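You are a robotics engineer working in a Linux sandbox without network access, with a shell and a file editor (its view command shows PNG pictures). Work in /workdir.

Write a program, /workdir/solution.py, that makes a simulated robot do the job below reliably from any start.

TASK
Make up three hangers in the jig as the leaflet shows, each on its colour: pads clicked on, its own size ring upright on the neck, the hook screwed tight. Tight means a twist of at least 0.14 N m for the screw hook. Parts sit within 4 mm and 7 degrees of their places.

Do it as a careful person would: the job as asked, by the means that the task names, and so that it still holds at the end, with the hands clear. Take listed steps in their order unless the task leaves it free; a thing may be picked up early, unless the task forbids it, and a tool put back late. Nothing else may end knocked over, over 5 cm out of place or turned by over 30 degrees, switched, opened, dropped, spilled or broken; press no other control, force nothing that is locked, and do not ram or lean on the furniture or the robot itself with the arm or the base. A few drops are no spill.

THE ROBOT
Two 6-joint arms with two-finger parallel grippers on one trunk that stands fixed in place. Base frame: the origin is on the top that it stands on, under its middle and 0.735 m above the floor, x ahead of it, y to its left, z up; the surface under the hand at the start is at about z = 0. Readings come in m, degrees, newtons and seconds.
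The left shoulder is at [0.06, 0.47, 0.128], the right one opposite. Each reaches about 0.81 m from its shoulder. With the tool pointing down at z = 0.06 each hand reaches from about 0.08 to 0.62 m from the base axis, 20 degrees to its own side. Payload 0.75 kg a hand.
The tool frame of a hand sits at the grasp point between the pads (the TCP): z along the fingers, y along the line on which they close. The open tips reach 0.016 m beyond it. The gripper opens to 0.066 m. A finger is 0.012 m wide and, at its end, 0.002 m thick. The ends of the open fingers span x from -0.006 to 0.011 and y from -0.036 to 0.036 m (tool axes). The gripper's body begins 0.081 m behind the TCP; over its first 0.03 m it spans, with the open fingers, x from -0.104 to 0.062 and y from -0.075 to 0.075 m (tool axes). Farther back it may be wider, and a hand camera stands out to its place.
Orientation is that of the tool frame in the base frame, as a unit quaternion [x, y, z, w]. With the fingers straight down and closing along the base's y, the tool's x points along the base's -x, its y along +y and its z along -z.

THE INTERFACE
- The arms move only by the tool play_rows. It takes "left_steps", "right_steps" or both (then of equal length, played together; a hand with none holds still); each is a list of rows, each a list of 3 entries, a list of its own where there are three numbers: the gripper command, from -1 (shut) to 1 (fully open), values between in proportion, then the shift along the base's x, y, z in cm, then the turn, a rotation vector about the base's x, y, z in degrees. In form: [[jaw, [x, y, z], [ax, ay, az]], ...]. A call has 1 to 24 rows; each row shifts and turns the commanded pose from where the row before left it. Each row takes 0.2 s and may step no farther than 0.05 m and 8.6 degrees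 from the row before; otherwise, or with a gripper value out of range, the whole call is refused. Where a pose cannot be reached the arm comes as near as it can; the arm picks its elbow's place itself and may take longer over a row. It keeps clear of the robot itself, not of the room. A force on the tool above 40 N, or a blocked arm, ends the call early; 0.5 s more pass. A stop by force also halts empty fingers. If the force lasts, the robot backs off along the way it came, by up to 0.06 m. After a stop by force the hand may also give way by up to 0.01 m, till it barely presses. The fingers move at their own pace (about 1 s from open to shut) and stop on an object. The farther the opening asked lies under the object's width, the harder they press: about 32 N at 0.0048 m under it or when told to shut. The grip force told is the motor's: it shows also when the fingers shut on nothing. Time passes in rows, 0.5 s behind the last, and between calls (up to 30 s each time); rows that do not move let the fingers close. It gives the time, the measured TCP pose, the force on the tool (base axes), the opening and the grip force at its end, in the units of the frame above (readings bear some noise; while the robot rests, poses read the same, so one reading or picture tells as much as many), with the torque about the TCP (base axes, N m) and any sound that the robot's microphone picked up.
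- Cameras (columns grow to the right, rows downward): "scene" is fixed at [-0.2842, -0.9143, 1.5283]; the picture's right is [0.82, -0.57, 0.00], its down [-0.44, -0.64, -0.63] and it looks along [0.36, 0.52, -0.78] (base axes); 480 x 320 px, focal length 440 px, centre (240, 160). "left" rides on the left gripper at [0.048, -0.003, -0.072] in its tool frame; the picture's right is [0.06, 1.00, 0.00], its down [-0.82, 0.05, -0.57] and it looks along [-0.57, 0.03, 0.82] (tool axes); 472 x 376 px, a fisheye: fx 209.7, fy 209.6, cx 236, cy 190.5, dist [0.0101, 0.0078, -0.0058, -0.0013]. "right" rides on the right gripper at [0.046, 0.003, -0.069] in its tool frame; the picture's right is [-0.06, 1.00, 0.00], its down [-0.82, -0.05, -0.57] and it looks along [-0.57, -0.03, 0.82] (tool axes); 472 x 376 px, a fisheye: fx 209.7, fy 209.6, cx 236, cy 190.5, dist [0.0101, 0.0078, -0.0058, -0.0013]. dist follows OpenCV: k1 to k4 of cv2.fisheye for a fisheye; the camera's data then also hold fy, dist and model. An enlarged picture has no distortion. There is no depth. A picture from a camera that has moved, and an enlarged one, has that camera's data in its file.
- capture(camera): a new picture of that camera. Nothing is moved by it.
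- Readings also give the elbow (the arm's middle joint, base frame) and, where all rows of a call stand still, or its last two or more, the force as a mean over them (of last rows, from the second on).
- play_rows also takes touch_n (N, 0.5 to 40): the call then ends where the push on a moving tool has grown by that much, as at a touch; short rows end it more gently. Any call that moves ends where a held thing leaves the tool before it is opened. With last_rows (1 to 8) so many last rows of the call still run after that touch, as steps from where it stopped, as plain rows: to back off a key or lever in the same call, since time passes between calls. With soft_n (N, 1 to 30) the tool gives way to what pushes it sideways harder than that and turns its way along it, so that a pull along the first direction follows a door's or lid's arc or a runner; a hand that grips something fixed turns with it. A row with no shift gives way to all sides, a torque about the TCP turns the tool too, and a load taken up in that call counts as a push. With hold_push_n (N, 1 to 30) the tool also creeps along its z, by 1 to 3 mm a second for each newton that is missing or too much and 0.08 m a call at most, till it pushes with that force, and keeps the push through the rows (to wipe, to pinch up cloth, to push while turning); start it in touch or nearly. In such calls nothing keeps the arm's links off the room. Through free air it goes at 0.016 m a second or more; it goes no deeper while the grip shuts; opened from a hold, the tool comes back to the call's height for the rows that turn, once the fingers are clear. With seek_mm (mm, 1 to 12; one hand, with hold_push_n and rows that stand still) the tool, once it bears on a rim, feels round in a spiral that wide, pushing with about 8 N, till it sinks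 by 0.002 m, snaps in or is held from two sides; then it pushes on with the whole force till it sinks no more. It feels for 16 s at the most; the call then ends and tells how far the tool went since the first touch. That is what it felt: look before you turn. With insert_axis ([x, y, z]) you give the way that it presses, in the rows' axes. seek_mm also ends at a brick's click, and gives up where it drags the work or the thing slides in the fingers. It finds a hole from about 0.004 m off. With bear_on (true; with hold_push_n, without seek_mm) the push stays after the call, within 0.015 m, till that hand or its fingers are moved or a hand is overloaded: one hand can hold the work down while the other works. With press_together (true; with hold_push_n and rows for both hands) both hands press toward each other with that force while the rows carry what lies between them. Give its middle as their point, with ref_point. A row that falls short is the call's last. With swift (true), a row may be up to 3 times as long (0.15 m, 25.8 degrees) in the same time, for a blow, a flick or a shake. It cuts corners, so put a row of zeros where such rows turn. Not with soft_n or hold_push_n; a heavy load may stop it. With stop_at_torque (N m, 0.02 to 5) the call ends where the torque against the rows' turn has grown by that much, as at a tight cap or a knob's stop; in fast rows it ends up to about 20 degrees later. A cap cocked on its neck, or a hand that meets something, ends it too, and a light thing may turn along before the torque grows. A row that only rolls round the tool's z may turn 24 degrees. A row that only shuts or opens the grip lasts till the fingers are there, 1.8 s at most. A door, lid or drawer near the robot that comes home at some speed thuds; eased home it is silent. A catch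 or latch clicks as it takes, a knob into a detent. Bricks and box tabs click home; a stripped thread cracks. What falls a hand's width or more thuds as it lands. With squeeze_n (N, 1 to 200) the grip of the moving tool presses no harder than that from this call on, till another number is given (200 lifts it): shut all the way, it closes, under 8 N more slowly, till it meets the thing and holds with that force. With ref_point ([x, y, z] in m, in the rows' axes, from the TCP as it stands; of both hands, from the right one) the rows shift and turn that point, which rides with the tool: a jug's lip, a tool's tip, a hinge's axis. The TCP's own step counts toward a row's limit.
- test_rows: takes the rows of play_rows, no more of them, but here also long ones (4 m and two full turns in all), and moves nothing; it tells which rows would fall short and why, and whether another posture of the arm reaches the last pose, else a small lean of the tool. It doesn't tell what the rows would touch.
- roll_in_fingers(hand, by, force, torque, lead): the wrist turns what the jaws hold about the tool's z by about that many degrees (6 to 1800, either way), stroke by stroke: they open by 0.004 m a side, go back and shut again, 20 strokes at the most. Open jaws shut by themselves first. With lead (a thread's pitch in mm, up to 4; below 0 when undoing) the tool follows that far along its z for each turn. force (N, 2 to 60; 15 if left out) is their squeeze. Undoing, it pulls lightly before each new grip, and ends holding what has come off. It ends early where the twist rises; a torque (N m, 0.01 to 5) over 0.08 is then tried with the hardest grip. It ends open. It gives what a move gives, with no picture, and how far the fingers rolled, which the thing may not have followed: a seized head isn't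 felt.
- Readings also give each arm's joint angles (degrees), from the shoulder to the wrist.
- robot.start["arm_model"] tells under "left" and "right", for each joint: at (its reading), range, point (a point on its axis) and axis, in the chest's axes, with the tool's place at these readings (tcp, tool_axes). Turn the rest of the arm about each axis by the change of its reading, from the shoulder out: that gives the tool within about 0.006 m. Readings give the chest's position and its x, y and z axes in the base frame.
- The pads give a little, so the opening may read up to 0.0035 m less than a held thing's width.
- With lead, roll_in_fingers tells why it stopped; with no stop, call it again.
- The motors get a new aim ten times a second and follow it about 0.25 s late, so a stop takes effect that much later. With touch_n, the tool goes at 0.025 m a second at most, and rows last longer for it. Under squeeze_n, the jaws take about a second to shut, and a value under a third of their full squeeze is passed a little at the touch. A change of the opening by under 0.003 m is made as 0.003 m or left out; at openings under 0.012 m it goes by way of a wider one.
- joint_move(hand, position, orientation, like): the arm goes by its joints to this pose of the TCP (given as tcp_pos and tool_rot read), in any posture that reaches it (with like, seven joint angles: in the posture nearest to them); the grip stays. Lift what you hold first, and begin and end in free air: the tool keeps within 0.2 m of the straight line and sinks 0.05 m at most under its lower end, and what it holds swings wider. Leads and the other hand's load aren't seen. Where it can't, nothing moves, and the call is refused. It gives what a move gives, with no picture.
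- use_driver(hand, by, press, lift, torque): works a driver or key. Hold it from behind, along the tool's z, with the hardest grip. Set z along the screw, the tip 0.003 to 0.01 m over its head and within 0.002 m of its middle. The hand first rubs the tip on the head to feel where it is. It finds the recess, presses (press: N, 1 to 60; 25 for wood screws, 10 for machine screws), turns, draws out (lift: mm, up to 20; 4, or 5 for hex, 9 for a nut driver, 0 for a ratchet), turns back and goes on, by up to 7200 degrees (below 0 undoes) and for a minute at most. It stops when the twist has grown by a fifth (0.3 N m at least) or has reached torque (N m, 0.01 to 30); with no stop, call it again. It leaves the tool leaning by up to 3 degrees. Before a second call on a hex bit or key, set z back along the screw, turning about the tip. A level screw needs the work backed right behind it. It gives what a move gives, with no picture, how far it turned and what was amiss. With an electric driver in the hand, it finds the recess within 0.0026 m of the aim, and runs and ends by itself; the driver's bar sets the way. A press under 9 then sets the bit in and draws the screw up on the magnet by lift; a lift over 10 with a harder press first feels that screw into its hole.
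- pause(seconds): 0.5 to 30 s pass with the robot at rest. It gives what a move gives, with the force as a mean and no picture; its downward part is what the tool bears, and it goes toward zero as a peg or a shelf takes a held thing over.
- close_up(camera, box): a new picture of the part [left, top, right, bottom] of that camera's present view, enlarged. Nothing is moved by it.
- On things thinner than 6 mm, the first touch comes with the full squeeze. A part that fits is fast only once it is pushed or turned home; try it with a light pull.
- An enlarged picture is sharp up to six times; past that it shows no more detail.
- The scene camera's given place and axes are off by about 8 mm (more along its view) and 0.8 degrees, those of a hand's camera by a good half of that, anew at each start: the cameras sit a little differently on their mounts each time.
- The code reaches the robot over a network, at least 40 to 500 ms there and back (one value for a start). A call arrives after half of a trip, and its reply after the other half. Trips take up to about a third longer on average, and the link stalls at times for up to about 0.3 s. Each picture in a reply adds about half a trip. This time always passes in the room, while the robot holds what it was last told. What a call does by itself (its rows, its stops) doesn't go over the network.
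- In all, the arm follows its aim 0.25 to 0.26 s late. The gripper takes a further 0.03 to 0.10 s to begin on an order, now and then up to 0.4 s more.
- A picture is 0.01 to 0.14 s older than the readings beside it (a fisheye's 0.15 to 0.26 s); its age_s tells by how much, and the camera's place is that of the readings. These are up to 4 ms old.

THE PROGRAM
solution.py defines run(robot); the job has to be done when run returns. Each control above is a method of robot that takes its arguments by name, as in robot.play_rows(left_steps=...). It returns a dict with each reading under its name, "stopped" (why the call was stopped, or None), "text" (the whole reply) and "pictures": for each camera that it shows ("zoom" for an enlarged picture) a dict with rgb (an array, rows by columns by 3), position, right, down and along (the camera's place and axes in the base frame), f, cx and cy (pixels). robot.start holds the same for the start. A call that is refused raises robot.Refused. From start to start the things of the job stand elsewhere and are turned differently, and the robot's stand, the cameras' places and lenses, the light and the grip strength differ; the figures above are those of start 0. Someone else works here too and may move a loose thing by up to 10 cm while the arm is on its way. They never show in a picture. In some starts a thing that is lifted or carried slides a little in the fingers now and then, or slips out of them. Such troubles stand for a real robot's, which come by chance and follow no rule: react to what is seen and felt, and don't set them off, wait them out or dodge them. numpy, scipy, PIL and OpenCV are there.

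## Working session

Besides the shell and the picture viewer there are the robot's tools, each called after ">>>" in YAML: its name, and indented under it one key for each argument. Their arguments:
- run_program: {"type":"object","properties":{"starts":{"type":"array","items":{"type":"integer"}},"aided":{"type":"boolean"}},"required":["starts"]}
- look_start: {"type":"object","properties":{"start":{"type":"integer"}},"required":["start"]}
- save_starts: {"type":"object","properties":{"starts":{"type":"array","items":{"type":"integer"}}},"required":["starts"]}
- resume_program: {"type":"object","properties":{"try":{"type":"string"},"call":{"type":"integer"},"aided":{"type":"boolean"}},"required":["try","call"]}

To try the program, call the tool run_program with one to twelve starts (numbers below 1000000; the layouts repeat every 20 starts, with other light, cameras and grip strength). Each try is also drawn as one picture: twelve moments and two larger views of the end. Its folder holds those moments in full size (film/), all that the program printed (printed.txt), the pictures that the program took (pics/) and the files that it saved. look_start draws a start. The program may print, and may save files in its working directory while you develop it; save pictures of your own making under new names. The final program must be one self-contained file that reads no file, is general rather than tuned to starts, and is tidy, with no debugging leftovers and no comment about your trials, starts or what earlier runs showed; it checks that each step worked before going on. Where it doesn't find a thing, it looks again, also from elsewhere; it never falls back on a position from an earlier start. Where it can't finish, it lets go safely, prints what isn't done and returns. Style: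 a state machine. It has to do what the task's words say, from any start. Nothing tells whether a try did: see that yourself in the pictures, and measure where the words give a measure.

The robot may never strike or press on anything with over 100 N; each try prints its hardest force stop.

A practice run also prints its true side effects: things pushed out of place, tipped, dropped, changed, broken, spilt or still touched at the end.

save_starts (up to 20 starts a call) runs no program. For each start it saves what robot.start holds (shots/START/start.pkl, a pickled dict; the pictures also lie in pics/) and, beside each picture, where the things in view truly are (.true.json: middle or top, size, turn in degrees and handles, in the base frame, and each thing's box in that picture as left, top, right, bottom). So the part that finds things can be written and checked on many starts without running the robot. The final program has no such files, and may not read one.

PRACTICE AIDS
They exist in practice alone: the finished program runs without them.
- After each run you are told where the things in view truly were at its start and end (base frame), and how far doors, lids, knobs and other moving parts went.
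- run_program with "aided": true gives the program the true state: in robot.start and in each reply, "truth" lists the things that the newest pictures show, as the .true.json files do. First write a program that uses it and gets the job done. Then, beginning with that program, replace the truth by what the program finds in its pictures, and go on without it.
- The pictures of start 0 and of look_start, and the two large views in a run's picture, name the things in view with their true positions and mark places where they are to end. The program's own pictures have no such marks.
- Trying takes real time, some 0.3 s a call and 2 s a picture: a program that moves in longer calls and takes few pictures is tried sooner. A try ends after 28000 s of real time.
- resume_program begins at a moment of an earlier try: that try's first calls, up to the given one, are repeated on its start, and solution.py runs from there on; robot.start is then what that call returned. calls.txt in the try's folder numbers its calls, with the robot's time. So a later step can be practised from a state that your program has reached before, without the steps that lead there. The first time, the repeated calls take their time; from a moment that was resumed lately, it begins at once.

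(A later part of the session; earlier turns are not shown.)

View /workdir/view/t.png

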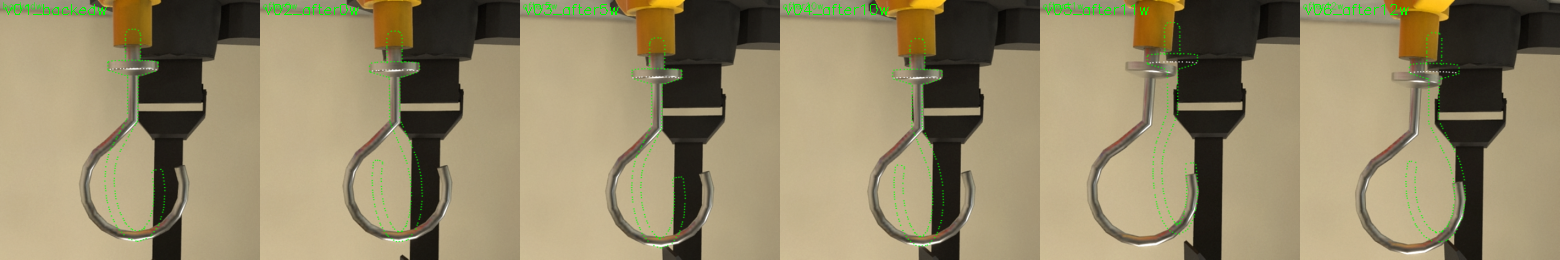

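```bash
cd /workdir; wc -l src/*.py dev/*.py; cat src/a_geometry.py src/b_vision.py
```

```text
   202 src/a_geometry.py
   215 src/b_vision.py
    71 src/c_models.py
    91 src/d_parts.py
   199 src/e_kinematics.py
   298 src/f_arm.py
    93 src/g_setup.py
   100 src/h_plan.py
    15 dev/an1.py
     7 dev/an2.py
    18 dev/boot.py
    39 dev/bundle.py
    12 dev/calls.py
    16 dev/cmdtrack.py
   113 dev/exp.py
    14 dev/grid.py
    31 dev/kin0.py
   102 dev/lib.py
    20 dev/m1.py
     8 dev/mont.py
    17 dev/parts.py
    60 dev/pm.py
    10 dev/stops.py
    15 dev/t1.py
    17 dev/t10.py
    29 dev/t11.py
    22 dev/t12.py
     9 dev/t13.py
    18 dev/t14.py
    12 dev/t15.py
    19 dev/t16.py
     9 dev/t17.py
     9 dev/t18.py
    13 dev/t19.py
     9 dev/t2.py
    22 dev/t20.py
    21 dev/t21.py
    13 dev/t22.py
    13 dev/t23.py
    17 dev/t3.py
     9 dev/t4.py
    28 dev/t5.py
    29 dev/t6.py
    31 dev/t7.py
    37 dev/t8.py
    31 dev/t9.py
    18 dev/tile.py
    15 dev/truth.py
    28 dev/vis.py
  2244 total
import itertools
import math

import cv2
import numpy as np
from scipy.spatial import ConvexHull
from scipy.spatial.transform import Rotation

MM = 0.001
X, Y, Z = np.eye(3)


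# ---------------------------------------------------------------------------------------------
# Rigid poses (4 x 4 matrices; metres and degrees)
# ---------------------------------------------------------------------------------------------

def turn(vector):
    """Rotation matrix of a rotation vector in degrees."""
    return cv2.Rodrigues(np.radians(np.asarray(vector, float)))[0]


def turn_of(matrix):
    return Rotation.from_matrix(matrix[:3, :3]).as_rotvec(degrees=True)


def pose(place=(0, 0, 0), rotation=None):
    result = np.eye(4)
    result[:3, 3] = place
    if rotation is not None:
        result[:3, :3] = rotation
    return result


def spin(vector):
    return pose(rotation=turn(vector))


def inv(frame):
    return pose(-frame[:3, :3].T @ frame[:3, 3], frame[:3, :3].T)


def tidy(frame):
    """Clears a pose of rounding errors."""
    return pose(frame[:3, 3], Rotation.from_matrix(frame[:3, :3]).as_matrix())


def nudge(change):
    """The pose of a shift (m) and a rotation vector (radians)."""
    return pose(change[:3], turn(np.degrees(change[3:])))


def put(frame, points):
    return np.asarray(points, float) @ frame[:3, :3].T + frame[:3, 3]


def norm(vector):
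    return float(np.linalg.norm(vector))


def unit(vectors):
    return vectors / np.maximum(np.linalg.norm(vectors, axis=-1, keepdims=True), 1e-12)


def angle(a, b):
    return math.degrees(math.atan2(norm(np.cross(a, b)), np.dot(a, b)))


def heading(vector):
    return math.degrees(math.atan2(vector[1], vector[0]))


def wrap(degrees, period=360):
    return (degrees + period / 2) % period - period / 2


def swing(a, b):
    """The least rotation that takes direction a to direction b."""
    return turn(unit(np.cross(a, b)) * angle(a, b))


def gap(a, b):
    """Distance and angle between two poses."""
    return norm(a[:3, 3] - b[:3, 3]), norm(turn_of(inv(a) @ b))


def blend(a, b, share):
    return pose(a[:3, 3] + share * (b[:3, 3] - a[:3, 3]),
                a[:3, :3] @ turn(share * turn_of(inv(a) @ b)))


def about(point, rotation):
    """The motion that turns things about a point."""
    return pose(point - rotation @ point, rotation)


# ---------------------------------------------------------------------------------------------
# Shapes: edges to be matched in pictures, and convex lumps that hide things or are in the way
# ---------------------------------------------------------------------------------------------

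ANY, PALE, DARK, WOOD, RED, YELLOW, BLUE, METAL = range(8)


class Lump:
    def __init__(self, points):
        hull = ConvexHull(points)
        self.points = points[hull.vertices]
        self.planes = np.unique(hull.equations.round(7), axis=0)
        self.centre = (self.points.min(0) + self.points.max(0)) / 2
        self.radius = np.linalg.norm(self.points - self.centre, axis=1).max()

    def blocks(self, points, eye, grow):
        """Which of the points it hides from the eye."""
        ways = points - eye
        share = np.clip(ways @ (self.centre - eye) / (ways * ways).sum(1), 0, 1)
        miss = np.linalg.norm(eye + share[:, None] * ways - self.centre, axis=1)
        near = np.flatnonzero(miss < self.radius + 2 * abs(grow))
        hidden = np.zeros(len(points), bool)
        if len(near):
            rate = ways[near] @ self.planes[:, :3].T
            rate[np.abs(rate) < 1e-12] = 1e-12
            cross = (grow - self.planes[:, 3] - self.planes[:, :3] @ eye) / rate
            enter = np.where(rate < 0, cross, 0).max(1)
            hidden[near] = enter < np.where(rate > 0, cross, 1).min(1).clip(max=1)
        return hidden

    def distance(self, points):
        """A lower bound of the points' distance from it, below zero inside."""
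        return (points @ self.planes[:, :3].T + self.planes[:, 3]).max(1)


class Shape:
    """Sizes are given in mm and kept in m."""

    def __init__(self, spacing):
        self.spacing = spacing
        self.lumps = []
        self.samples = np.zeros((0, 15))

    def lump(self, points):
        self.lumps.append(Lump(np.reshape(points, (-1, 3)) * MM))

    def edges(self, starts, ends, faces_a, faces_b, colour, creased, spacing=None):
        """Samples edges that lie between faces of the given normals."""
        lengths = np.linalg.norm(ends - starts, axis=1)
        counts = np.ceil(lengths / (spacing or self.spacing) - 0.0123).astype(int)
        index = np.repeat(np.arange(len(counts)), counts)
        share = (np.arange(len(index)) - (counts.cumsum() - counts)[index] + 0.5) / counts[index]
        points = starts[index] + share[:, None] * (ends - starts)[index]
        self.samples = np.vstack([self.samples, np.column_stack([
            points * MM, unit(ends - starts)[index], faces_a[index], faces_b[index],
            np.full(len(index), colour), np.broadcast_to(creased, len(counts))[index],
            (lengths[index] / counts[index]) * MM])])

    def mark(self, corners, colour, spacing=None):
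        """The border of a flat patch that faces up, of that colour to the left of the way round."""
        starts = np.asarray(corners, float)
        ends = np.roll(starts, -1, 0)
        up = np.tile(Z, (len(starts), 1))
        self.edges(starts, ends, up, unit(np.cross(ends - starts, up)), colour, 2, spacing)

    def loft(self, loops, colour, crease=40, solid=True, spacing=None):
        """A closed surface through loops that have the same number of points."""
        loops = np.asarray(loops, float)
        closed = np.allclose(loops[0], loops[-1])
        ahead = np.roll(loops, -1, 1)
        faces = np.cross(ahead[1:] - loops[:-1], loops[1:] - ahead[:-1])
        caps = np.cross(loops, ahead).sum(1)
        volume = (faces * loops[:-1]).sum() + caps[-1] @ loops[-1, 0] - caps[0] @ loops[0, 0]
        faces, caps = unit(faces) * np.sign(volume), unit(caps) * np.sign(volume)
        flat = np.ones((1, loops.shape[1], 1))
        below = np.concatenate([faces[-1:] if closed else -caps[0] * flat, faces])
        above = np.concatenate([faces, faces[:1] if closed else caps[-1] * flat])
        last = len(loops) - closed
        for group in ((loops[:last], ahead[:last], below[:last], above[:last]),
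                      (loops[:-1], loops[1:], faces, np.roll(faces, 1, 1))):
            starts, ends, a, b = (part.reshape(-1, 3) for part in group)
            bend = (a * b).sum(1)
            keep = bend < 1 - 1e-6
            self.edges(starts[keep], ends[keep], a[keep], b[keep], colour,
                       bend[keep] < math.cos(math.radians(crease)), spacing)
        if solid:
            self.lump(loops)

    def box(self, low, high, colour, **options):
        self.loft([[(low[0], low[1], z), (high[0], low[1], z), (high[0], high[1], z),
                    (low[0], high[1], z)] for z in (low[2], high[2])], colour, **options)

    def lathe(self, profile, colour, centre=(0, 0, 0), sides=32, **options):
        """A body of revolution about z, from (radius, height) pairs."""
        self.loft([circle(radius, height, sides) + centre for radius, height in profile],
                  colour, **options)

    def blocks(self, points, eye, grow):
        hidden = np.zeros(len(points), bool)
        for lump in self.lumps:
            hidden |= lump.blocks(points, eye, grow)
        return hidden


def circle(radius, height, sides):
    steps = np.arange(sides) * 2 * math.pi / sides
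    return np.column_stack([radius * np.cos(steps), radius * np.sin(steps), np.full(sides, height)])
from a_geometry import *  # DEV


# ---------------------------------------------------------------------------------------------
# Pictures, and the fitting of shapes to their edges
# ---------------------------------------------------------------------------------------------

class View:
    """A picture. Its frame has x to the right, y down and z along the line of sight."""

    def __init__(self, picture):
        self.rgb = np.asarray(picture["rgb"])
        self.frame = pose(picture["position"], Rotation.from_matrix(np.column_stack(
            [picture["right"], picture["down"], picture["along"]])).as_matrix())
        self.focal = np.array([picture["f"], picture.get("fy", picture["f"])])
        self.middle = np.array([picture["cx"], picture["cy"]]) - 0.5
        self.dist = np.asarray(picture["dist"]) if picture.get("model") == "fisheye" else None
        self.height, self.width = self.rgb.shape[:2]
        self.screens = []

    def bend(self, theta):
        return theta * (1 + sum(k * theta ** (2 * n + 2) for n, k in enumerate(self.dist)))

    def project(self, local):
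        """Pixels of points that are given in the camera's frame."""
        if self.dist is None:
            scale = 1 / np.maximum(local[..., 2], 1e-4)
        else:
            radius = np.maximum(np.hypot(local[..., 0], local[..., 1]), 1e-9)
            scale = self.bend(np.minimum(np.arctan2(radius, local[..., 2]), 1.4)) / radius
        return local[..., :2] * scale[..., None] * self.focal + self.middle

    def pixels(self, points):
        return self.project(put(inv(self.frame), points))

    def rays(self, pixels):
        """Directions in the base frame."""
        flat = (np.asarray(pixels, float) - self.middle) / self.focal
        depth = np.ones(flat.shape[:-1])
        if self.dist is not None:
            radius = np.maximum(np.linalg.norm(flat, axis=-1), 1e-9)
            theta = radius.copy()
            for _ in range(4):
                theta = np.minimum(theta + radius - self.bend(theta), 1.45)
            depth = radius / np.tan(theta)
        return unit(np.concatenate([flat, depth[..., None]], -1)) @ self.frame[:3, :3].T

    def on_level(self, pixels, height):
        rays = self.rays(pixels)
        eye = self.frame[:3, 3]
        return eye + rays * ((height - eye[2]) / np.minimum(rays[..., 2:], -0.05))

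    def shows(self, pixels, border=3):
        inside = ((pixels > border) & (pixels < [self.width - 1 - border, self.height - 1 - border]))
        inside = inside.all(-1)
        if self.dist is not None:
            offset = pixels - self.middle
            inside &= (np.linalg.norm(offset, axis=-1) < 226 - border) & (offset[..., 1] < 135)
        return inside

    def screened(self, points):
        """Which points (base frame) lie behind what rides with the camera."""
        hidden = np.zeros(len(points), bool)
        for shape, place, grow in self.screens:
            back = inv(self.frame @ place)
            hidden |= shape.blocks(put(back, points), put(back, self.frame[:3, 3]), grow)
        return hidden

    def colours(self, pixels):
        pixels = pixels.astype(np.float32)
        return cv2.remap(self.rgb.astype(np.float32), pixels[..., 0], pixels[..., 1],
                         cv2.INTER_LINEAR, borderMode=cv2.BORDER_REPLICATE)


def tint(rgb, colour):
    """A measure that is higher on a thing of that colour than round it."""
    r, g, b = rgb[..., 0], rgb[..., 1], rgb[..., 2]
    total = r + g + b + 30
    if colour == PALE:
        return 0.3 * np.log(b + 10) - 0.5 * np.abs(r - b) / total
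    if colour == DARK:
        return -0.35 * np.log(total)
    if colour == WOOD:
        return (r - b) / total + 0.15 * np.log(total)
    if colour == YELLOW:
        return 1.5 * (g - b) / total + 0.05 * np.log(total)
    return (r - g) / total if colour == RED else (b - r) / total


class Outline:
    """The edges of a placed shape that a view should show."""

    def __init__(self, view, shape, place, others=(), pitch=5.0, only=None):
        self.view = view
        samples = shape.samples if only is None else shape.samples[only(shape.samples[:, :3])]
        eye = put(inv(place), view.frame[:3, 3])
        sight = unit(eye - samples[:, :3])
        face_a, face_b = (samples[:, 6:9] * sight).sum(1), (samples[:, 9:12] * sight).sum(1)
        creased = samples[:, 13]
        rim = ((face_a > 0) != (face_b > 0)) & (creased < 2)
        keep = rim | ((creased == 1) & (np.minimum(face_a, face_b) > 0.08))
        keep |= (creased == 2) & (face_a > 0.15)
        samples, rim = samples[keep], rim[keep] | (creased[keep] == 2)
        points = put(place, samples[:, :3])
        pixels = view.pixels(points)
        along = view.pixels(points + samples[:, 3:6] @ place[:3, :3].T * 1e-5) - pixels
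        length = np.linalg.norm(along, axis=1) * 1e5 * samples[:, 14]
        keep = np.flatnonzero(view.shows(pixels) & ((points - view.frame[:3, 3]) @ view.frame[:3, 2] > 0.01))
        keep = keep[np.diff(np.floor(np.cumsum(np.minimum(length[keep] / pitch, 1)) + 0.5), prepend=0) > 0]
        keep = keep[~view.screened(points[keep])]
        for other, where in ((shape, place), *others):
            back = inv(where)
            keep = keep[~other.blocks(put(back, points[keep]), put(back, view.frame[:3, 3]), -0.25 * MM)]
        samples = samples[keep]
        self.local, self.pixels, self.along = samples[:, :3], pixels[keep], unit(along[keep])
        outward = (samples[:, 6:9] * (samples[:, 13:14] < 2) + samples[:, 9:12]) @ place[:3, :3].T
        across = self.along[:, ::-1] * [1, -1]
        sense = ((view.pixels(points[keep] + outward * 1e-5) - self.pixels) * across).sum(1)
        self.across = across * np.where(sense < 0, -1, 1)[:, None]
        self.colour = np.where(rim[keep], samples[:, 12], ANY)
        scale = view.focal[0] * MM / norm(eye)
        self.calm = int(np.clip(2.2 * scale + 2, 4, 14)) if METAL in self.colour else 0

    def find(self, reach):
        """Notes the three best edges across each sample: their offsets and strengths."""
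        stride = max(1.0, reach / 14)
        count = math.ceil(reach / stride) + 4
        steps = np.arange(-count, count + 1 + self.calm) * stride
        self.offsets = self.strengths = np.zeros((0, 3))
        if not len(self.pixels):
            return
        line = self.pixels[:, None] + steps[:, None] * self.across[:, None]
        taps = np.array([-1.5, 0, 1.5]) * stride
        rgb = self.view.colours(np.concatenate([line + t * self.along[:, None] for t in taps]))
        rgb = rgb.reshape(3, len(line), -1, 3).mean(0)
        inner, outer = (rgb[:, :-4] + rgb[:, 1:-3]) / 2, (rgb[:, 3:-1] + rgb[:, 4:]) / 2
        step = 0.35 * np.linalg.norm(np.log((inner + 10) / (outer + 10)), axis=2) / math.sqrt(3)
        for colour in np.unique(self.colour[self.colour != ANY]):
            rows = self.colour == colour
            if colour != METAL:
                step[rows] = tint(inner[rows], colour) - tint(outer[rows], colour)
        middle = step[:, 1:-1]
        peaks = np.where((middle >= step[:, :-2]) & (middle > step[:, 2:]), middle, 0)
        if self.calm:
            # Polished metal has strong edges within it; its rim is the one with none farther out.
            beyond = np.max([np.roll(middle, -k, 1) for k in range(3, self.calm + 1)], 0)
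            rims = 0.015 + 0.1 * (peaks / (peaks + 0.03) - beyond / (beyond + 0.03) - 0.1)
            peaks = np.where((self.colour == METAL)[:, None], rims, peaks)
            peaks[:, -self.calm:] = 0
        peaks *= self.view.shows(line[:, 3:-3], 1)
        best = np.argsort(-peaks, 1)[:, :3]
        rows = np.arange(len(line))[:, None]
        window = rgb[rows[..., None], best[..., None] + np.arange(7)]
        first, last = window[:, :, :2].mean(2), window[:, :, -2:].mean(2)
        change = (first - last)[:, :, None]
        share = ((window - last[:, :, None]) * change).sum(3) / ((change * change).sum(3) + 1e-6)
        shift = np.clip(share[:, :, 1:-1].clip(-0.1, 1.1).sum(2) - 2.5, -1.5, 1.5)
        self.offsets = steps[best + 3] + shift * stride
        self.strengths = np.clip((peaks[rows, best] - 0.015) / 0.07, 0, 1)


class Fit:
    """Moves a pivot, and the shapes that ride on it, till their edges lie on those in the views.

    spread holds the doubt of the first guess, along (m) and about (degrees) the pivot's axes.
    reaches are the widths of the search in pixels, one for each round. parts lists the shapes
    with their poses on the pivot, or gives that list for a view.
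    """

    def __init__(self, views, parts, pivot, spread, reaches, others=(), only=None, pitch=5.0):
        sigma = np.concatenate([spread[:3], np.radians(spread[3:])])
        self.pivot = pivot = tidy(pivot)
        for reach in reaches:
            self.outlines = []
            for view in views:
                riders = parts(view) if callable(parts) else parts
                placed = [(shape, self.pivot @ place) for shape, place in riders]
                for n, (shape, place) in enumerate(placed):
                    rest = [*placed[:n], *placed[n + 1:], *others]
                    outline = Outline(view, shape, place, rest, pitch, only)
                    outline.find(reach)
                    outline.riding = put(riders[n][1], outline.local)
                    self.outlines.append(outline)
            self.count = sum(len(outline.pixels) for outline in self.outlines)
            self.share, self.doubt = 0.0, np.diag(sigma ** 2)
            if self.count < 8:
                break
            self.settle(pivot, sigma, reach)
        self.motion = self.pivot @ inv(pivot)
        self.error = math.sqrt(np.trace(self.doubt[:3, :3]))

    def shifts(self, pivot):
        return np.concatenate([((o.view.pixels(put(pivot, o.riding)) - o.pixels) * o.across).sum(1)
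                               for o in self.outlines])

    def settle(self, start, sigma, reach):
        offsets = np.concatenate([outline.offsets for outline in self.outlines])
        strengths = np.concatenate([outline.strengths for outline in self.outlines])
        origin = self.pivot
        slope = np.column_stack([self.shifts(origin @ nudge(step)) for step in np.eye(6) * 1e-5]) * 1e5
        moved = inv(start) @ origin
        before = np.concatenate([moved[:3, 3], np.radians(turn_of(moved))])
        change = np.zeros(6)
        for width in np.geomspace(max(reach / 2, 1), max(reach / 10, 0.6), 10):
            miss = offsets - (slope @ change)[:, None]
            weight = strengths * np.exp(-0.5 * (miss / width) ** 2)
            weight /= weight.sum(1, keepdims=True) + 0.1
            scale = 1 / (4 * width ** 2)
            normal = scale * (slope.T * weight.sum(1)) @ slope + np.diag(sigma ** -2.0)
            pull = scale * slope.T @ (weight * miss).sum(1) - (before + change) / sigma ** 2
            change += np.linalg.solve(normal, pull)
        self.pivot = origin @ nudge(change)
        self.doubt = np.linalg.inv(normal)
        self.matched = (strengths * (np.abs(miss) < max(1.5, reach / 5))).max(1)
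        self.share = float(np.mean(self.matched > 0.25))
```

```bash
cd /workdir; cat src/c_models.py src/d_parts.py src/e_kinematics.py
```

```text
from b_vision import *  # DEV

BOARD = np.array([165.1, 420.5])
BOARD_TOP = 11.0
SOCKETS = [(115.4, -351.3), (115.4, -283.3), (115.4, -215.2)]
SOCKET_TOP = 24.7
PLATE_TOP = 31.0
PITCH = 80.0
PATCHES = {YELLOW: -1, RED: 0, BLUE: 1}


def make_bench():
    """The jig on its board, with the hook sockets and the hanger rack; the jig's middle is the origin."""
    bench = Shape(4)
    bench.box((-109.5, -154.5, BOARD_TOP), (109.5, 154.5, PLATE_TOP), WOOD)
    rail = [(0, PLATE_TOP), (8.4, PLATE_TOP), (8.4, 43), (2.5, 43), (0, 39.1)]
    stop = [(0, PLATE_TOP), (11, PLATE_TOP), (11, 43), (2.5, 43), (0, 39.1)]
    for colour, k in PATCHES.items():
        x = k * PITCH
        bench.mark([(x + dx, y, PLATE_TOP) for dx, y in ((-20, -45), (20, -45), (20, 45), (-20, 45))], colour, 2)
        bench.lathe([(9.3, BOARD_TOP), (9.3, SOCKET_TOP)], WOOD, (*SOCKETS[k + 1], 0), 24)
        for end in (-1, 1):
            bench.loft([[(x + dx, end * (140.9 + dy), z) for dy, z in stop] for dx in (-14.85, 14.85)],
                       ANY, 30, spacing=2)
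            for side in (-1, 1):
                bench.loft([[(x + side * (6.45 + dx), end * y, z) for dx, z in rail] for y in (105, 140.9)],
                           ANY, 30, spacing=2)
                y = 277.6 + 62.3 * k
                bench.box((end * 105.5, y + side * 6.6, BOARD_TOP), (end * 135, y + side * 12.5, 22), WOOD)
    a, b = BOARD - 5
    bench.mark([(-a, -b, BOARD_TOP), (-a, b, BOARD_TOP), (a, b, BOARD_TOP), (a, -b, BOARD_TOP)], WOOD)
    bench.lump([(x * BOARD[0], y * BOARD[1], z) for x in (-1, 1) for y in (-1, 1) for z in (0, BOARD_TOP - 0.3)])
    return bench


def make_surroundings():
    """The leaflet on its stand, the tub and the two walls, all a little larger than they are."""
    things = Shape(9)
    things.lump([(x, y, z) for y in (-290, 270) for x, z in ((188, 0), (335, 290), (420, 290), (420, 0))])
    for low, high in (((-170, -760, 0), (240, -545, 85)), ((-500, 640, 0), (500, 760, 900)),
                      ((400, -760, 0), (500, 760, 900))):
        things.lump(list(itertools.product(*zip(low, high))))
    return things


def make_stand():
    """The robot's own fixed parts, in its base frame."""
    stand = Shape(9)
    for x, y, radius, top in ((0, 0, 62, 900), (60, 470, 115, 50), (60, -470, 115, 50), (60, 470, 85, 200),
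                              (60, -470, 85, 200)):
        stand.lump([circle(radius, z, 12) + (x, y, 0) for z in (0, top)])
    return stand


def make_finger(side):
    finger = Shape(0.7)
    tip = [(-1.5, -0.07, 16), (8.53, -0.07, 16), (8.53, 1.52, 16), (-1.5, 1.52, 16)]
    root = [(-18.1, 4.59, -30), (17.39, 4.59, -30), (17.39, 22.59, -30), (-18.1, 17.6, -30)]
    finger.loft(np.array([tip, root]) * [1, side, 1], DARK, crease=179)
    finger.lump(np.array(root + [(x, y, -58) for x in (-29, 23) for y in (7, 28)]) * [1, side, 1])
    finger.lump([(x, side * y, z) for x, z in ((-29, -50), (20, -42), (29, -45), (33, -56), (22, -81),
                                              (-24, -81)) for y in (6, 30)])
    return finger


BENCH, SURROUNDINGS, STAND = make_bench(), make_surroundings(), make_stand()
FINGERS = {side: make_finger(side) for side in (-1, 1)}


def fingers_at(opening):
    return [(FINGERS[side], pose((0, side * opening / 2, 0))) for side in (-1, 1)]
from c_models import *  # DEV


# ---------------------------------------------------------------------------------------------
# The parts. Each has z up as it sits in the finished hanger, and x along the hanger.
# ---------------------------------------------------------------------------------------------

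NECK_TOP, COLLAR_TOP, PEG_AT, PEG_TOP, ARM_TOP = 88.2, 72.3, 114.0, 33.0, 26.0
CHANNEL_TOP, PAD_TOP = 10.3, 21.0
RING_RADIUS, RING_TOP = 13.5, 14.6
STUB, LOOP_AT, LOOP_RADIUS, WIRE = 12.0, 50.0, 21.0, 2.1


def make_hanger(colour):
    hanger = Shape(1.5)
    sections = [(13, 44.2, 72, 5.87), (22, 42.5, 70.2, 5.87), (31, 38, 65.5, 5.87), (42, 29.8, 57, 5.87),
                (55, 18.2, 44.6, 5.87), (66, 9.1, 35.6, 5.87), (74, 4.3, 30.3, 5.87), (82, 1.4, 27.1, 5.87),
                (90, 0, ARM_TOP, 5.87), (136, 0, ARM_TOP, 5.87), (140, 2.8, 21.7, 4.74)]
    bevel = 0.84
    half = np.array([[(x, side * y, z) for side in (1, -1) for y, z in (
        (wide - bevel, low), (wide, low + bevel), (wide, high - bevel), (wide - bevel, high))[::side]]
        for x, low, high, wide in sections])
    loops = np.concatenate([half[::-1] * [-1, 1, 1], half])
    hanger.loft(loops, colour, 60, solid=False)
    for pair in zip(loops, loops[1:]):
        hanger.lump(pair)
    hanger.lathe([(11.04, 68.2), (11.04, COLLAR_TOP)], ANY, spacing=0.7)
    hanger.lathe([(7.46, COLLAR_TOP - 1), (7.46, NECK_TOP)], ANY, spacing=0.7)
    hanger.mark(circle(3.38, NECK_TOP, 16), DARK, 0.7)
    for end in (-1, 1):
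        hanger.lathe([(3, ARM_TOP - 1), (3, PEG_TOP - 1.5), (2, PEG_TOP)], ANY, (end * PEG_AT, 0, 0), 16, spacing=0.7)
    return hanger


def make_pad():
    pad = Shape(2.5)
    way = circle(1, 0, 40) @ turn(Z * 4.5)
    plan = way * (np.abs(way) ** 3.5).sum(1, keepdims=True) ** (-1 / 3.5) * (22.6, 16.8, 0)
    plan[:, 0] = plan[:, 0].clip(-22.15, 22.15)
    loops = np.array([plan * scale + Z * z for scale, z in ((1, 0), (1, 11.5), (0.8, 17.9), (0.5, 19.9), (0.1, PAD_TOP))])
    pad.loft(loops, PALE, 70, solid=False)
    pad.samples = pad.samples[(np.abs(pad.samples[:, 1]) > 6.7 * MM) | (pad.samples[:, 2] > CHANNEL_TOP * MM)]
    for side in (-1, 1):
        mouth = np.array([(side * 22.15, y, z) for y, z in ((-6.5, 0), (-6.5, CHANNEL_TOP), (6.5, CHANNEL_TOP), (6.5, 0))])
        pad.edges(mouth[:-1], mouth[1:], np.tile(side * X, (3, 1)), np.array([Y, -Z, -Y]), PALE, 1, 0.8)
        lip = np.array([(-22.15, side * 6.5, 0), (22.15, side * 6.5, 0)])
        pad.edges(lip[:1], lip[1:], -Z[None], -side * Y[None], PALE, 1, 1.5)
        foot = np.vstack([plan[side * plan[:, 1] > 6.5], lip])
        pad.lump([foot, foot + Z * 11])
    loops[0, :, 2] = CHANNEL_TOP
    pad.lump(loops)
    return pad


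def make_ring(colour):
    ring = Shape(1)
    profile = [(8.1, 0), (RING_RADIUS, 0), (RING_RADIUS, RING_TOP), (8.1, RING_TOP)]
    ring.lathe(profile + profile[:1], colour, solid=False)
    ring.samples[np.hypot(*ring.samples[:, :2].T) < 10 * MM, 12] = ANY
    loops = np.array([circle(radius, z, 16) for radius, z in profile])
    for k in range(16):
        ring.lump(loops[:, [k - 1, k]])
    return ring


def wire_path():
    """The middle line of the hook, from the flange to the open end."""
    steps = np.radians(np.linspace(-39, 206, 13))
    loop = LOOP_RADIUS * np.column_stack([np.cos(steps), 0 * steps, np.sin(steps)]) + Z * LOOP_AT
    return np.vstack([Z * 4, Z * 22, loop])


def make_hook():
    hook = Shape(1.3)
    path = wire_path()
    legs = unit(np.diff(path, axis=0))
    along = unit(np.vstack([legs[:1], legs[1:] + legs[:-1], legs[-1:]]))
    across = np.cross(Y, along) / np.append(1, (along[1:] * legs).sum(1))[:, None]
    rim = circle(WIRE, 0, 12)
    loops = path[:, None] + rim[:, :1] * across[:, None] + rim[:, 1:2] * Y
    hook.loft(loops, METAL, 179, solid=False)
    for pair in zip(loops, loops[1:]):
        hook.lump(pair)
    hook.lathe([(10, 0), (10, 3), (3, 5)], METAL, spacing=0.7)
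    hook.lathe([(2, -STUB), (3, 1.5 - STUB), (3, 0.5)], METAL, sides=16, crease=179, spacing=0.7)
    return hook


HANGERS = {colour: make_hanger(colour) for colour in PATCHES}
RINGS = {colour: make_ring(colour) for colour in PATCHES}
PAD, HOOK = make_pad(), make_hook()
from d_parts import *  # DEV


# ---------------------------------------------------------------------------------------------
# Kinematics. The world frame is the jig's: its origin lies on the table under the jig's middle.
# ---------------------------------------------------------------------------------------------

SHOULDERS = {"left": np.array([0.06, 0.47, 0.128]), "right": np.array([0.06, -0.47, 0.128])}
UPPER_ARM, FOREARM, WRIST = np.array([0.05955, 0, 0.3]), 0.3, 0.1997
JOINT_LOW = np.array([-120, -70, 27, -140, 12, -169])
JOINT_HIGH = np.array([120, 66, 150, 140, 121, 169])
DOWNWARD = np.diag([-1.0, 1.0, -1.0])


def hinge(axis, degrees):
    """Rotation matrices about the y (1) or z (2) axis."""
    radians = np.radians(degrees)
    a, b = (axis + 1) % 3, (axis + 2) % 3
    result = np.zeros(np.shape(radians) + (3, 3))
    result[..., axis, axis] = 1
    result[..., a, a] = result[..., b, b] = np.cos(radians)
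    result[..., b, a] = np.sin(radians)
    result[..., a, b] = -np.sin(radians)
    return result


def links(joints):
    """The elbow, the wrist and the tool's pose, from the shoulder."""
    q = np.moveaxis(joints, -1, 0)
    waist = hinge(2, q[0])
    forearm = waist @ hinge(1, q[1] + q[2])
    elbow = waist @ hinge(1, q[1]) @ UPPER_ARM
    wrist = elbow + FOREARM * forearm[..., 2]
    tool = np.zeros(q.shape[1:] + (4, 4))
    tool[..., :3, :3] = forearm @ hinge(2, q[3]) @ hinge(1, q[4]) @ hinge(2, q[5])
    tool[..., :3, 3] = wrist + WRIST * tool[..., :3, 2]
    tool[..., 3, 3] = 1
    return elbow, wrist, tool


def solve(tool):
    """Joint angles for tool poses that are given from the shoulder; out of reach the elbow is straight."""
    wrist = tool[..., :3, 3] - WRIST * tool[..., :3, 2]
    upper, crook = norm(UPPER_ARM), math.atan2(UPPER_ARM[0], UPPER_ARM[2])
    bend = np.arccos(np.clip(((wrist ** 2).sum(-1) - upper ** 2 - FOREARM ** 2) / (2 * upper * FOREARM), -1, 1))
    waist = np.degrees(np.arctan2(wrist[..., 1], wrist[..., 0]))
    lift = np.degrees(np.arctan2(np.hypot(wrist[..., 0], wrist[..., 1]), wrist[..., 2]) - crook
                      - np.arctan2(FOREARM * np.sin(bend), upper + FOREARM * np.cos(bend)))
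    elbow = np.degrees(bend + crook)
    rest = np.swapaxes(hinge(2, waist) @ hinge(1, lift + elbow), -1, -2) @ tool[..., :3, :3]
    return np.stack([waist, lift, elbow, np.degrees(np.arctan2(rest[..., 1, 2], rest[..., 0, 2])),
                     np.degrees(np.arccos(np.clip(rest[..., 2, 2], -1, 1))),
                     np.degrees(np.arctan2(rest[..., 2, 1], -rest[..., 2, 0]))], -1)


def leeway(joints):
    """How many degrees the joints keep from the ends of their working range."""
    return np.minimum(joints - JOINT_LOW, JOINT_HIGH - joints).min(-1)


def pointing(yaw=0.0, lean=0.0):
    """The tool pointing down, then leant towards where its camera looks, which is along yaw."""
    return turn(Z * yaw) @ turn(Y * -lean) @ DOWNWARD


def differences(a, b):
    """Poses b as small shifts and turns (radians) in the axes of poses a."""
    back = np.swapaxes(a[..., :3, :3], -1, -2)
    shift = (back @ (b[..., :3, 3] - a[..., :3, 3])[..., None])[..., 0]
    return np.concatenate([shift, Rotation.from_matrix(back @ b[..., :3, :3]).as_rotvec()], -1)


class Kinematics:
    """Where the tool truly is at given joint readings, as learnt from pictures of the bench.

    The unknowns are the shoulder's pose, the zero of each joint and a small offset of the tool.
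    """

    PRIOR = np.concatenate([[0.04, 0.04, 0.005], np.radians([0.6, 0.6, 5, 0.8, 0.8, 0.8, 3.5, 1.5, 4]),
                            [0.0015] * 3, np.radians([0.4] * 3)])
    SCATTER = np.concatenate([[0.4 * MM] * 3, np.radians([0.1] * 3)])

    def __init__(self, shoulder):
        self.origin = shoulder
        self.values = np.zeros(18)
        self.doubt = np.diag(self.PRIOR ** 2)
        self.sightings = []

    @property
    def shoulder(self):
        return self.origin @ nudge(self.values[:6])

    def tool(self, joints, values=None):
        values = self.values if values is None else values
        return self.origin @ nudge(values[:6]) @ links(joints + np.degrees(values[6:12]))[2] @ nudge(values[12:])

    def joints(self, tools):
        return solve(inv(self.shoulder) @ tools @ inv(nudge(self.values[12:]))) - np.degrees(self.values[6:12])

    def slopes(self, joints):
        now = self.tool(joints)
        return np.stack([differences(now, self.tool(joints, self.values + step))
                         for step in np.eye(18) * 1e-6], -1) * 1e6

    def spread(self, joints):
        """The doubt of the tool's pose, along (m) and about (degrees) its own axes."""
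        slopes = self.slopes(joints)
        sigma = np.sqrt(np.diag(slopes @ self.doubt @ slopes.T) + self.SCATTER ** 2)
        return np.concatenate([sigma[:3], np.degrees(sigma[3:])])

    def learn(self, joints, tool, doubt):
        self.sightings.append((joints, tool, np.linalg.inv(doubt + np.diag(self.SCATTER ** 2))))
        joints, tools, weights = map(np.array, zip(*self.sightings))
        for attempt in range(4 if len(joints) < 12 else 2):
            misses, slopes = differences(self.tool(joints), tools), self.slopes(joints)
            surprise = np.einsum("ni,nij,nj->n", misses, weights, misses)
            trust = 1 / (1 + surprise / 20) if attempt or len(joints) >= 12 else np.ones(len(joints))
            weighted = np.swapaxes(slopes, 1, 2) @ (weights * trust[:, None, None])
            self.doubt = np.linalg.inv((weighted @ slopes).sum(0) + np.diag(self.PRIOR ** -2.0))
            self.values = self.values + self.doubt @ (
                (weighted @ misses[..., None]).sum(0)[:, 0] - self.values / self.PRIOR ** 2)


# ---------------------------------------------------------------------------------------------
# Keeping clear of things
# ---------------------------------------------------------------------------------------------

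def crate(low, high, spacing):
    """Points all over a box, in m, from sizes in mm."""
    axes = [np.linspace(a, b, math.ceil((b - a) / spacing) + 1) for a, b in zip(low, high)]
    points = np.stack(np.meshgrid(*axes), -1).reshape(-1, 3)
    return points[(np.isclose(points, low) | np.isclose(points, high)).any(1)] * MM


def finger_points():
    """Points on the finger that lies towards +y, from its inner face at the tip."""
    sections = np.array([(16, -1.5, 8.5, 0, 1.6), (-30, -18, 17.5, 4.6, 22), (-55, -29, 34, 6, 30),
                         (-81, -24, 22, 6, 30)])
    rows = []
    for z in (16, 12, 8, 3, -2, -8, -14, -21, -29, -37, -46, -55, -66):
        low, high, inner, outer = (np.interp(-z, -sections[:, 0], sections[:, n]) for n in range(1, 5))
        rows += [(x, y, z) for x in np.linspace(low, high, math.ceil((high - low) / 9) + 1)
                 for y in np.linspace(inner, outer, math.ceil((outer - inner) / 9) + 1)]
    return np.array(rows) * MM


FINGER_POINTS = finger_points()
BODY_POINTS = np.vstack([crate((-23, -75, -108), (23, 75, -81), 16), crate((-34, -30, -135), (34, 30, -85), 20),
                         crate((-104, -23, -135), (-50, 23, -84), 18), crate((42, -10, -88), (62, 10, -66), 22)])


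class Room:
    """The height of everything that stands on the table."""

    CELL = 2 * MM
    CORNER = np.array([-0.5, -0.76])
    SIZE = (500, 760)

    def __init__(self, items, ground=None):
        self.heights = np.zeros(self.SIZE, np.float32) if ground is None else ground.heights.copy()
        self.widened = {}
        for shape, place in items:
            for lump in shape.lumps:
                self.stamp(lump, place)

    def cells(self, points):
        cells = np.rint((points[..., :2] - self.CORNER) / self.CELL).astype(int)
        return cells[..., 0].clip(0, self.SIZE[0] - 1), cells[..., 1].clip(0, self.SIZE[1] - 1)

    def stamp(self, lump, place):
        window = tuple(slice(max(c.min() - 1, 0), c.max() + 2) for c in self.cells(put(place, lump.points)))
        x, y = (self.CORNER[n] + np.arange(self.SIZE[n])[window[n]] * self.CELL for n in (0, 1))
        normals = lump.planes[:, :3] @ place[:3, :3].T
        room = normals @ place[:3, 3] - lump.planes[:, 3] + np.hypot(normals[:, 0], normals[:, 1]) * self.CELL / 2
        rise = np.where(np.abs(normals[:, 2]) < 1e-6, 1e-6, normals[:, 2])
        levels = (room - x[:, None, None] * normals[:, 0] - y[:, None] * normals[:, 1]) / rise
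        top = np.minimum(levels[..., rise > 0].min(-1), put(place, lump.points)[:, 2].max())
        solid = top >= levels[..., rise < 0].max(-1)
        self.heights[window] = np.maximum(self.heights[window], np.where(solid, top, 0))

    def level(self, points, radius=0.0):
        """The greatest height within a radius of each point."""
        cells = round(radius / self.CELL)
        if cells not in self.widened:
            form = cv2.MORPH_ELLIPSE if 1 < cells < 8 else cv2.MORPH_RECT
            self.widened[cells] = cv2.dilate(self.heights, cv2.getStructuringElement(form, (2 * cells + 1,) * 2))
        return self.widened[cells][self.cells(points)]

    def headroom(self, tools, points, radius):
        """How far points that ride on each pose stay above things."""
        spots = points @ np.swapaxes(tools[..., :3, :3], -1, -2) + tools[..., None, :3, 3]
        return (spots[..., 2] - self.level(spots, radius)).min(-1)

    def admits(self, tools, opening, margin, under=None):
        """Whether the hand is clear at each pose: by margin to the sides, by under below the fingers."""
        finger = FINGER_POINTS + Y * opening / 2
        under = margin if under is None else under
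        return ((self.headroom(tools, np.vstack([finger, finger * [1, -1, 1]]), margin) > under)
                & (self.headroom(tools, BODY_POINTS, margin + 7 * MM) > margin + 2 * MM))
```

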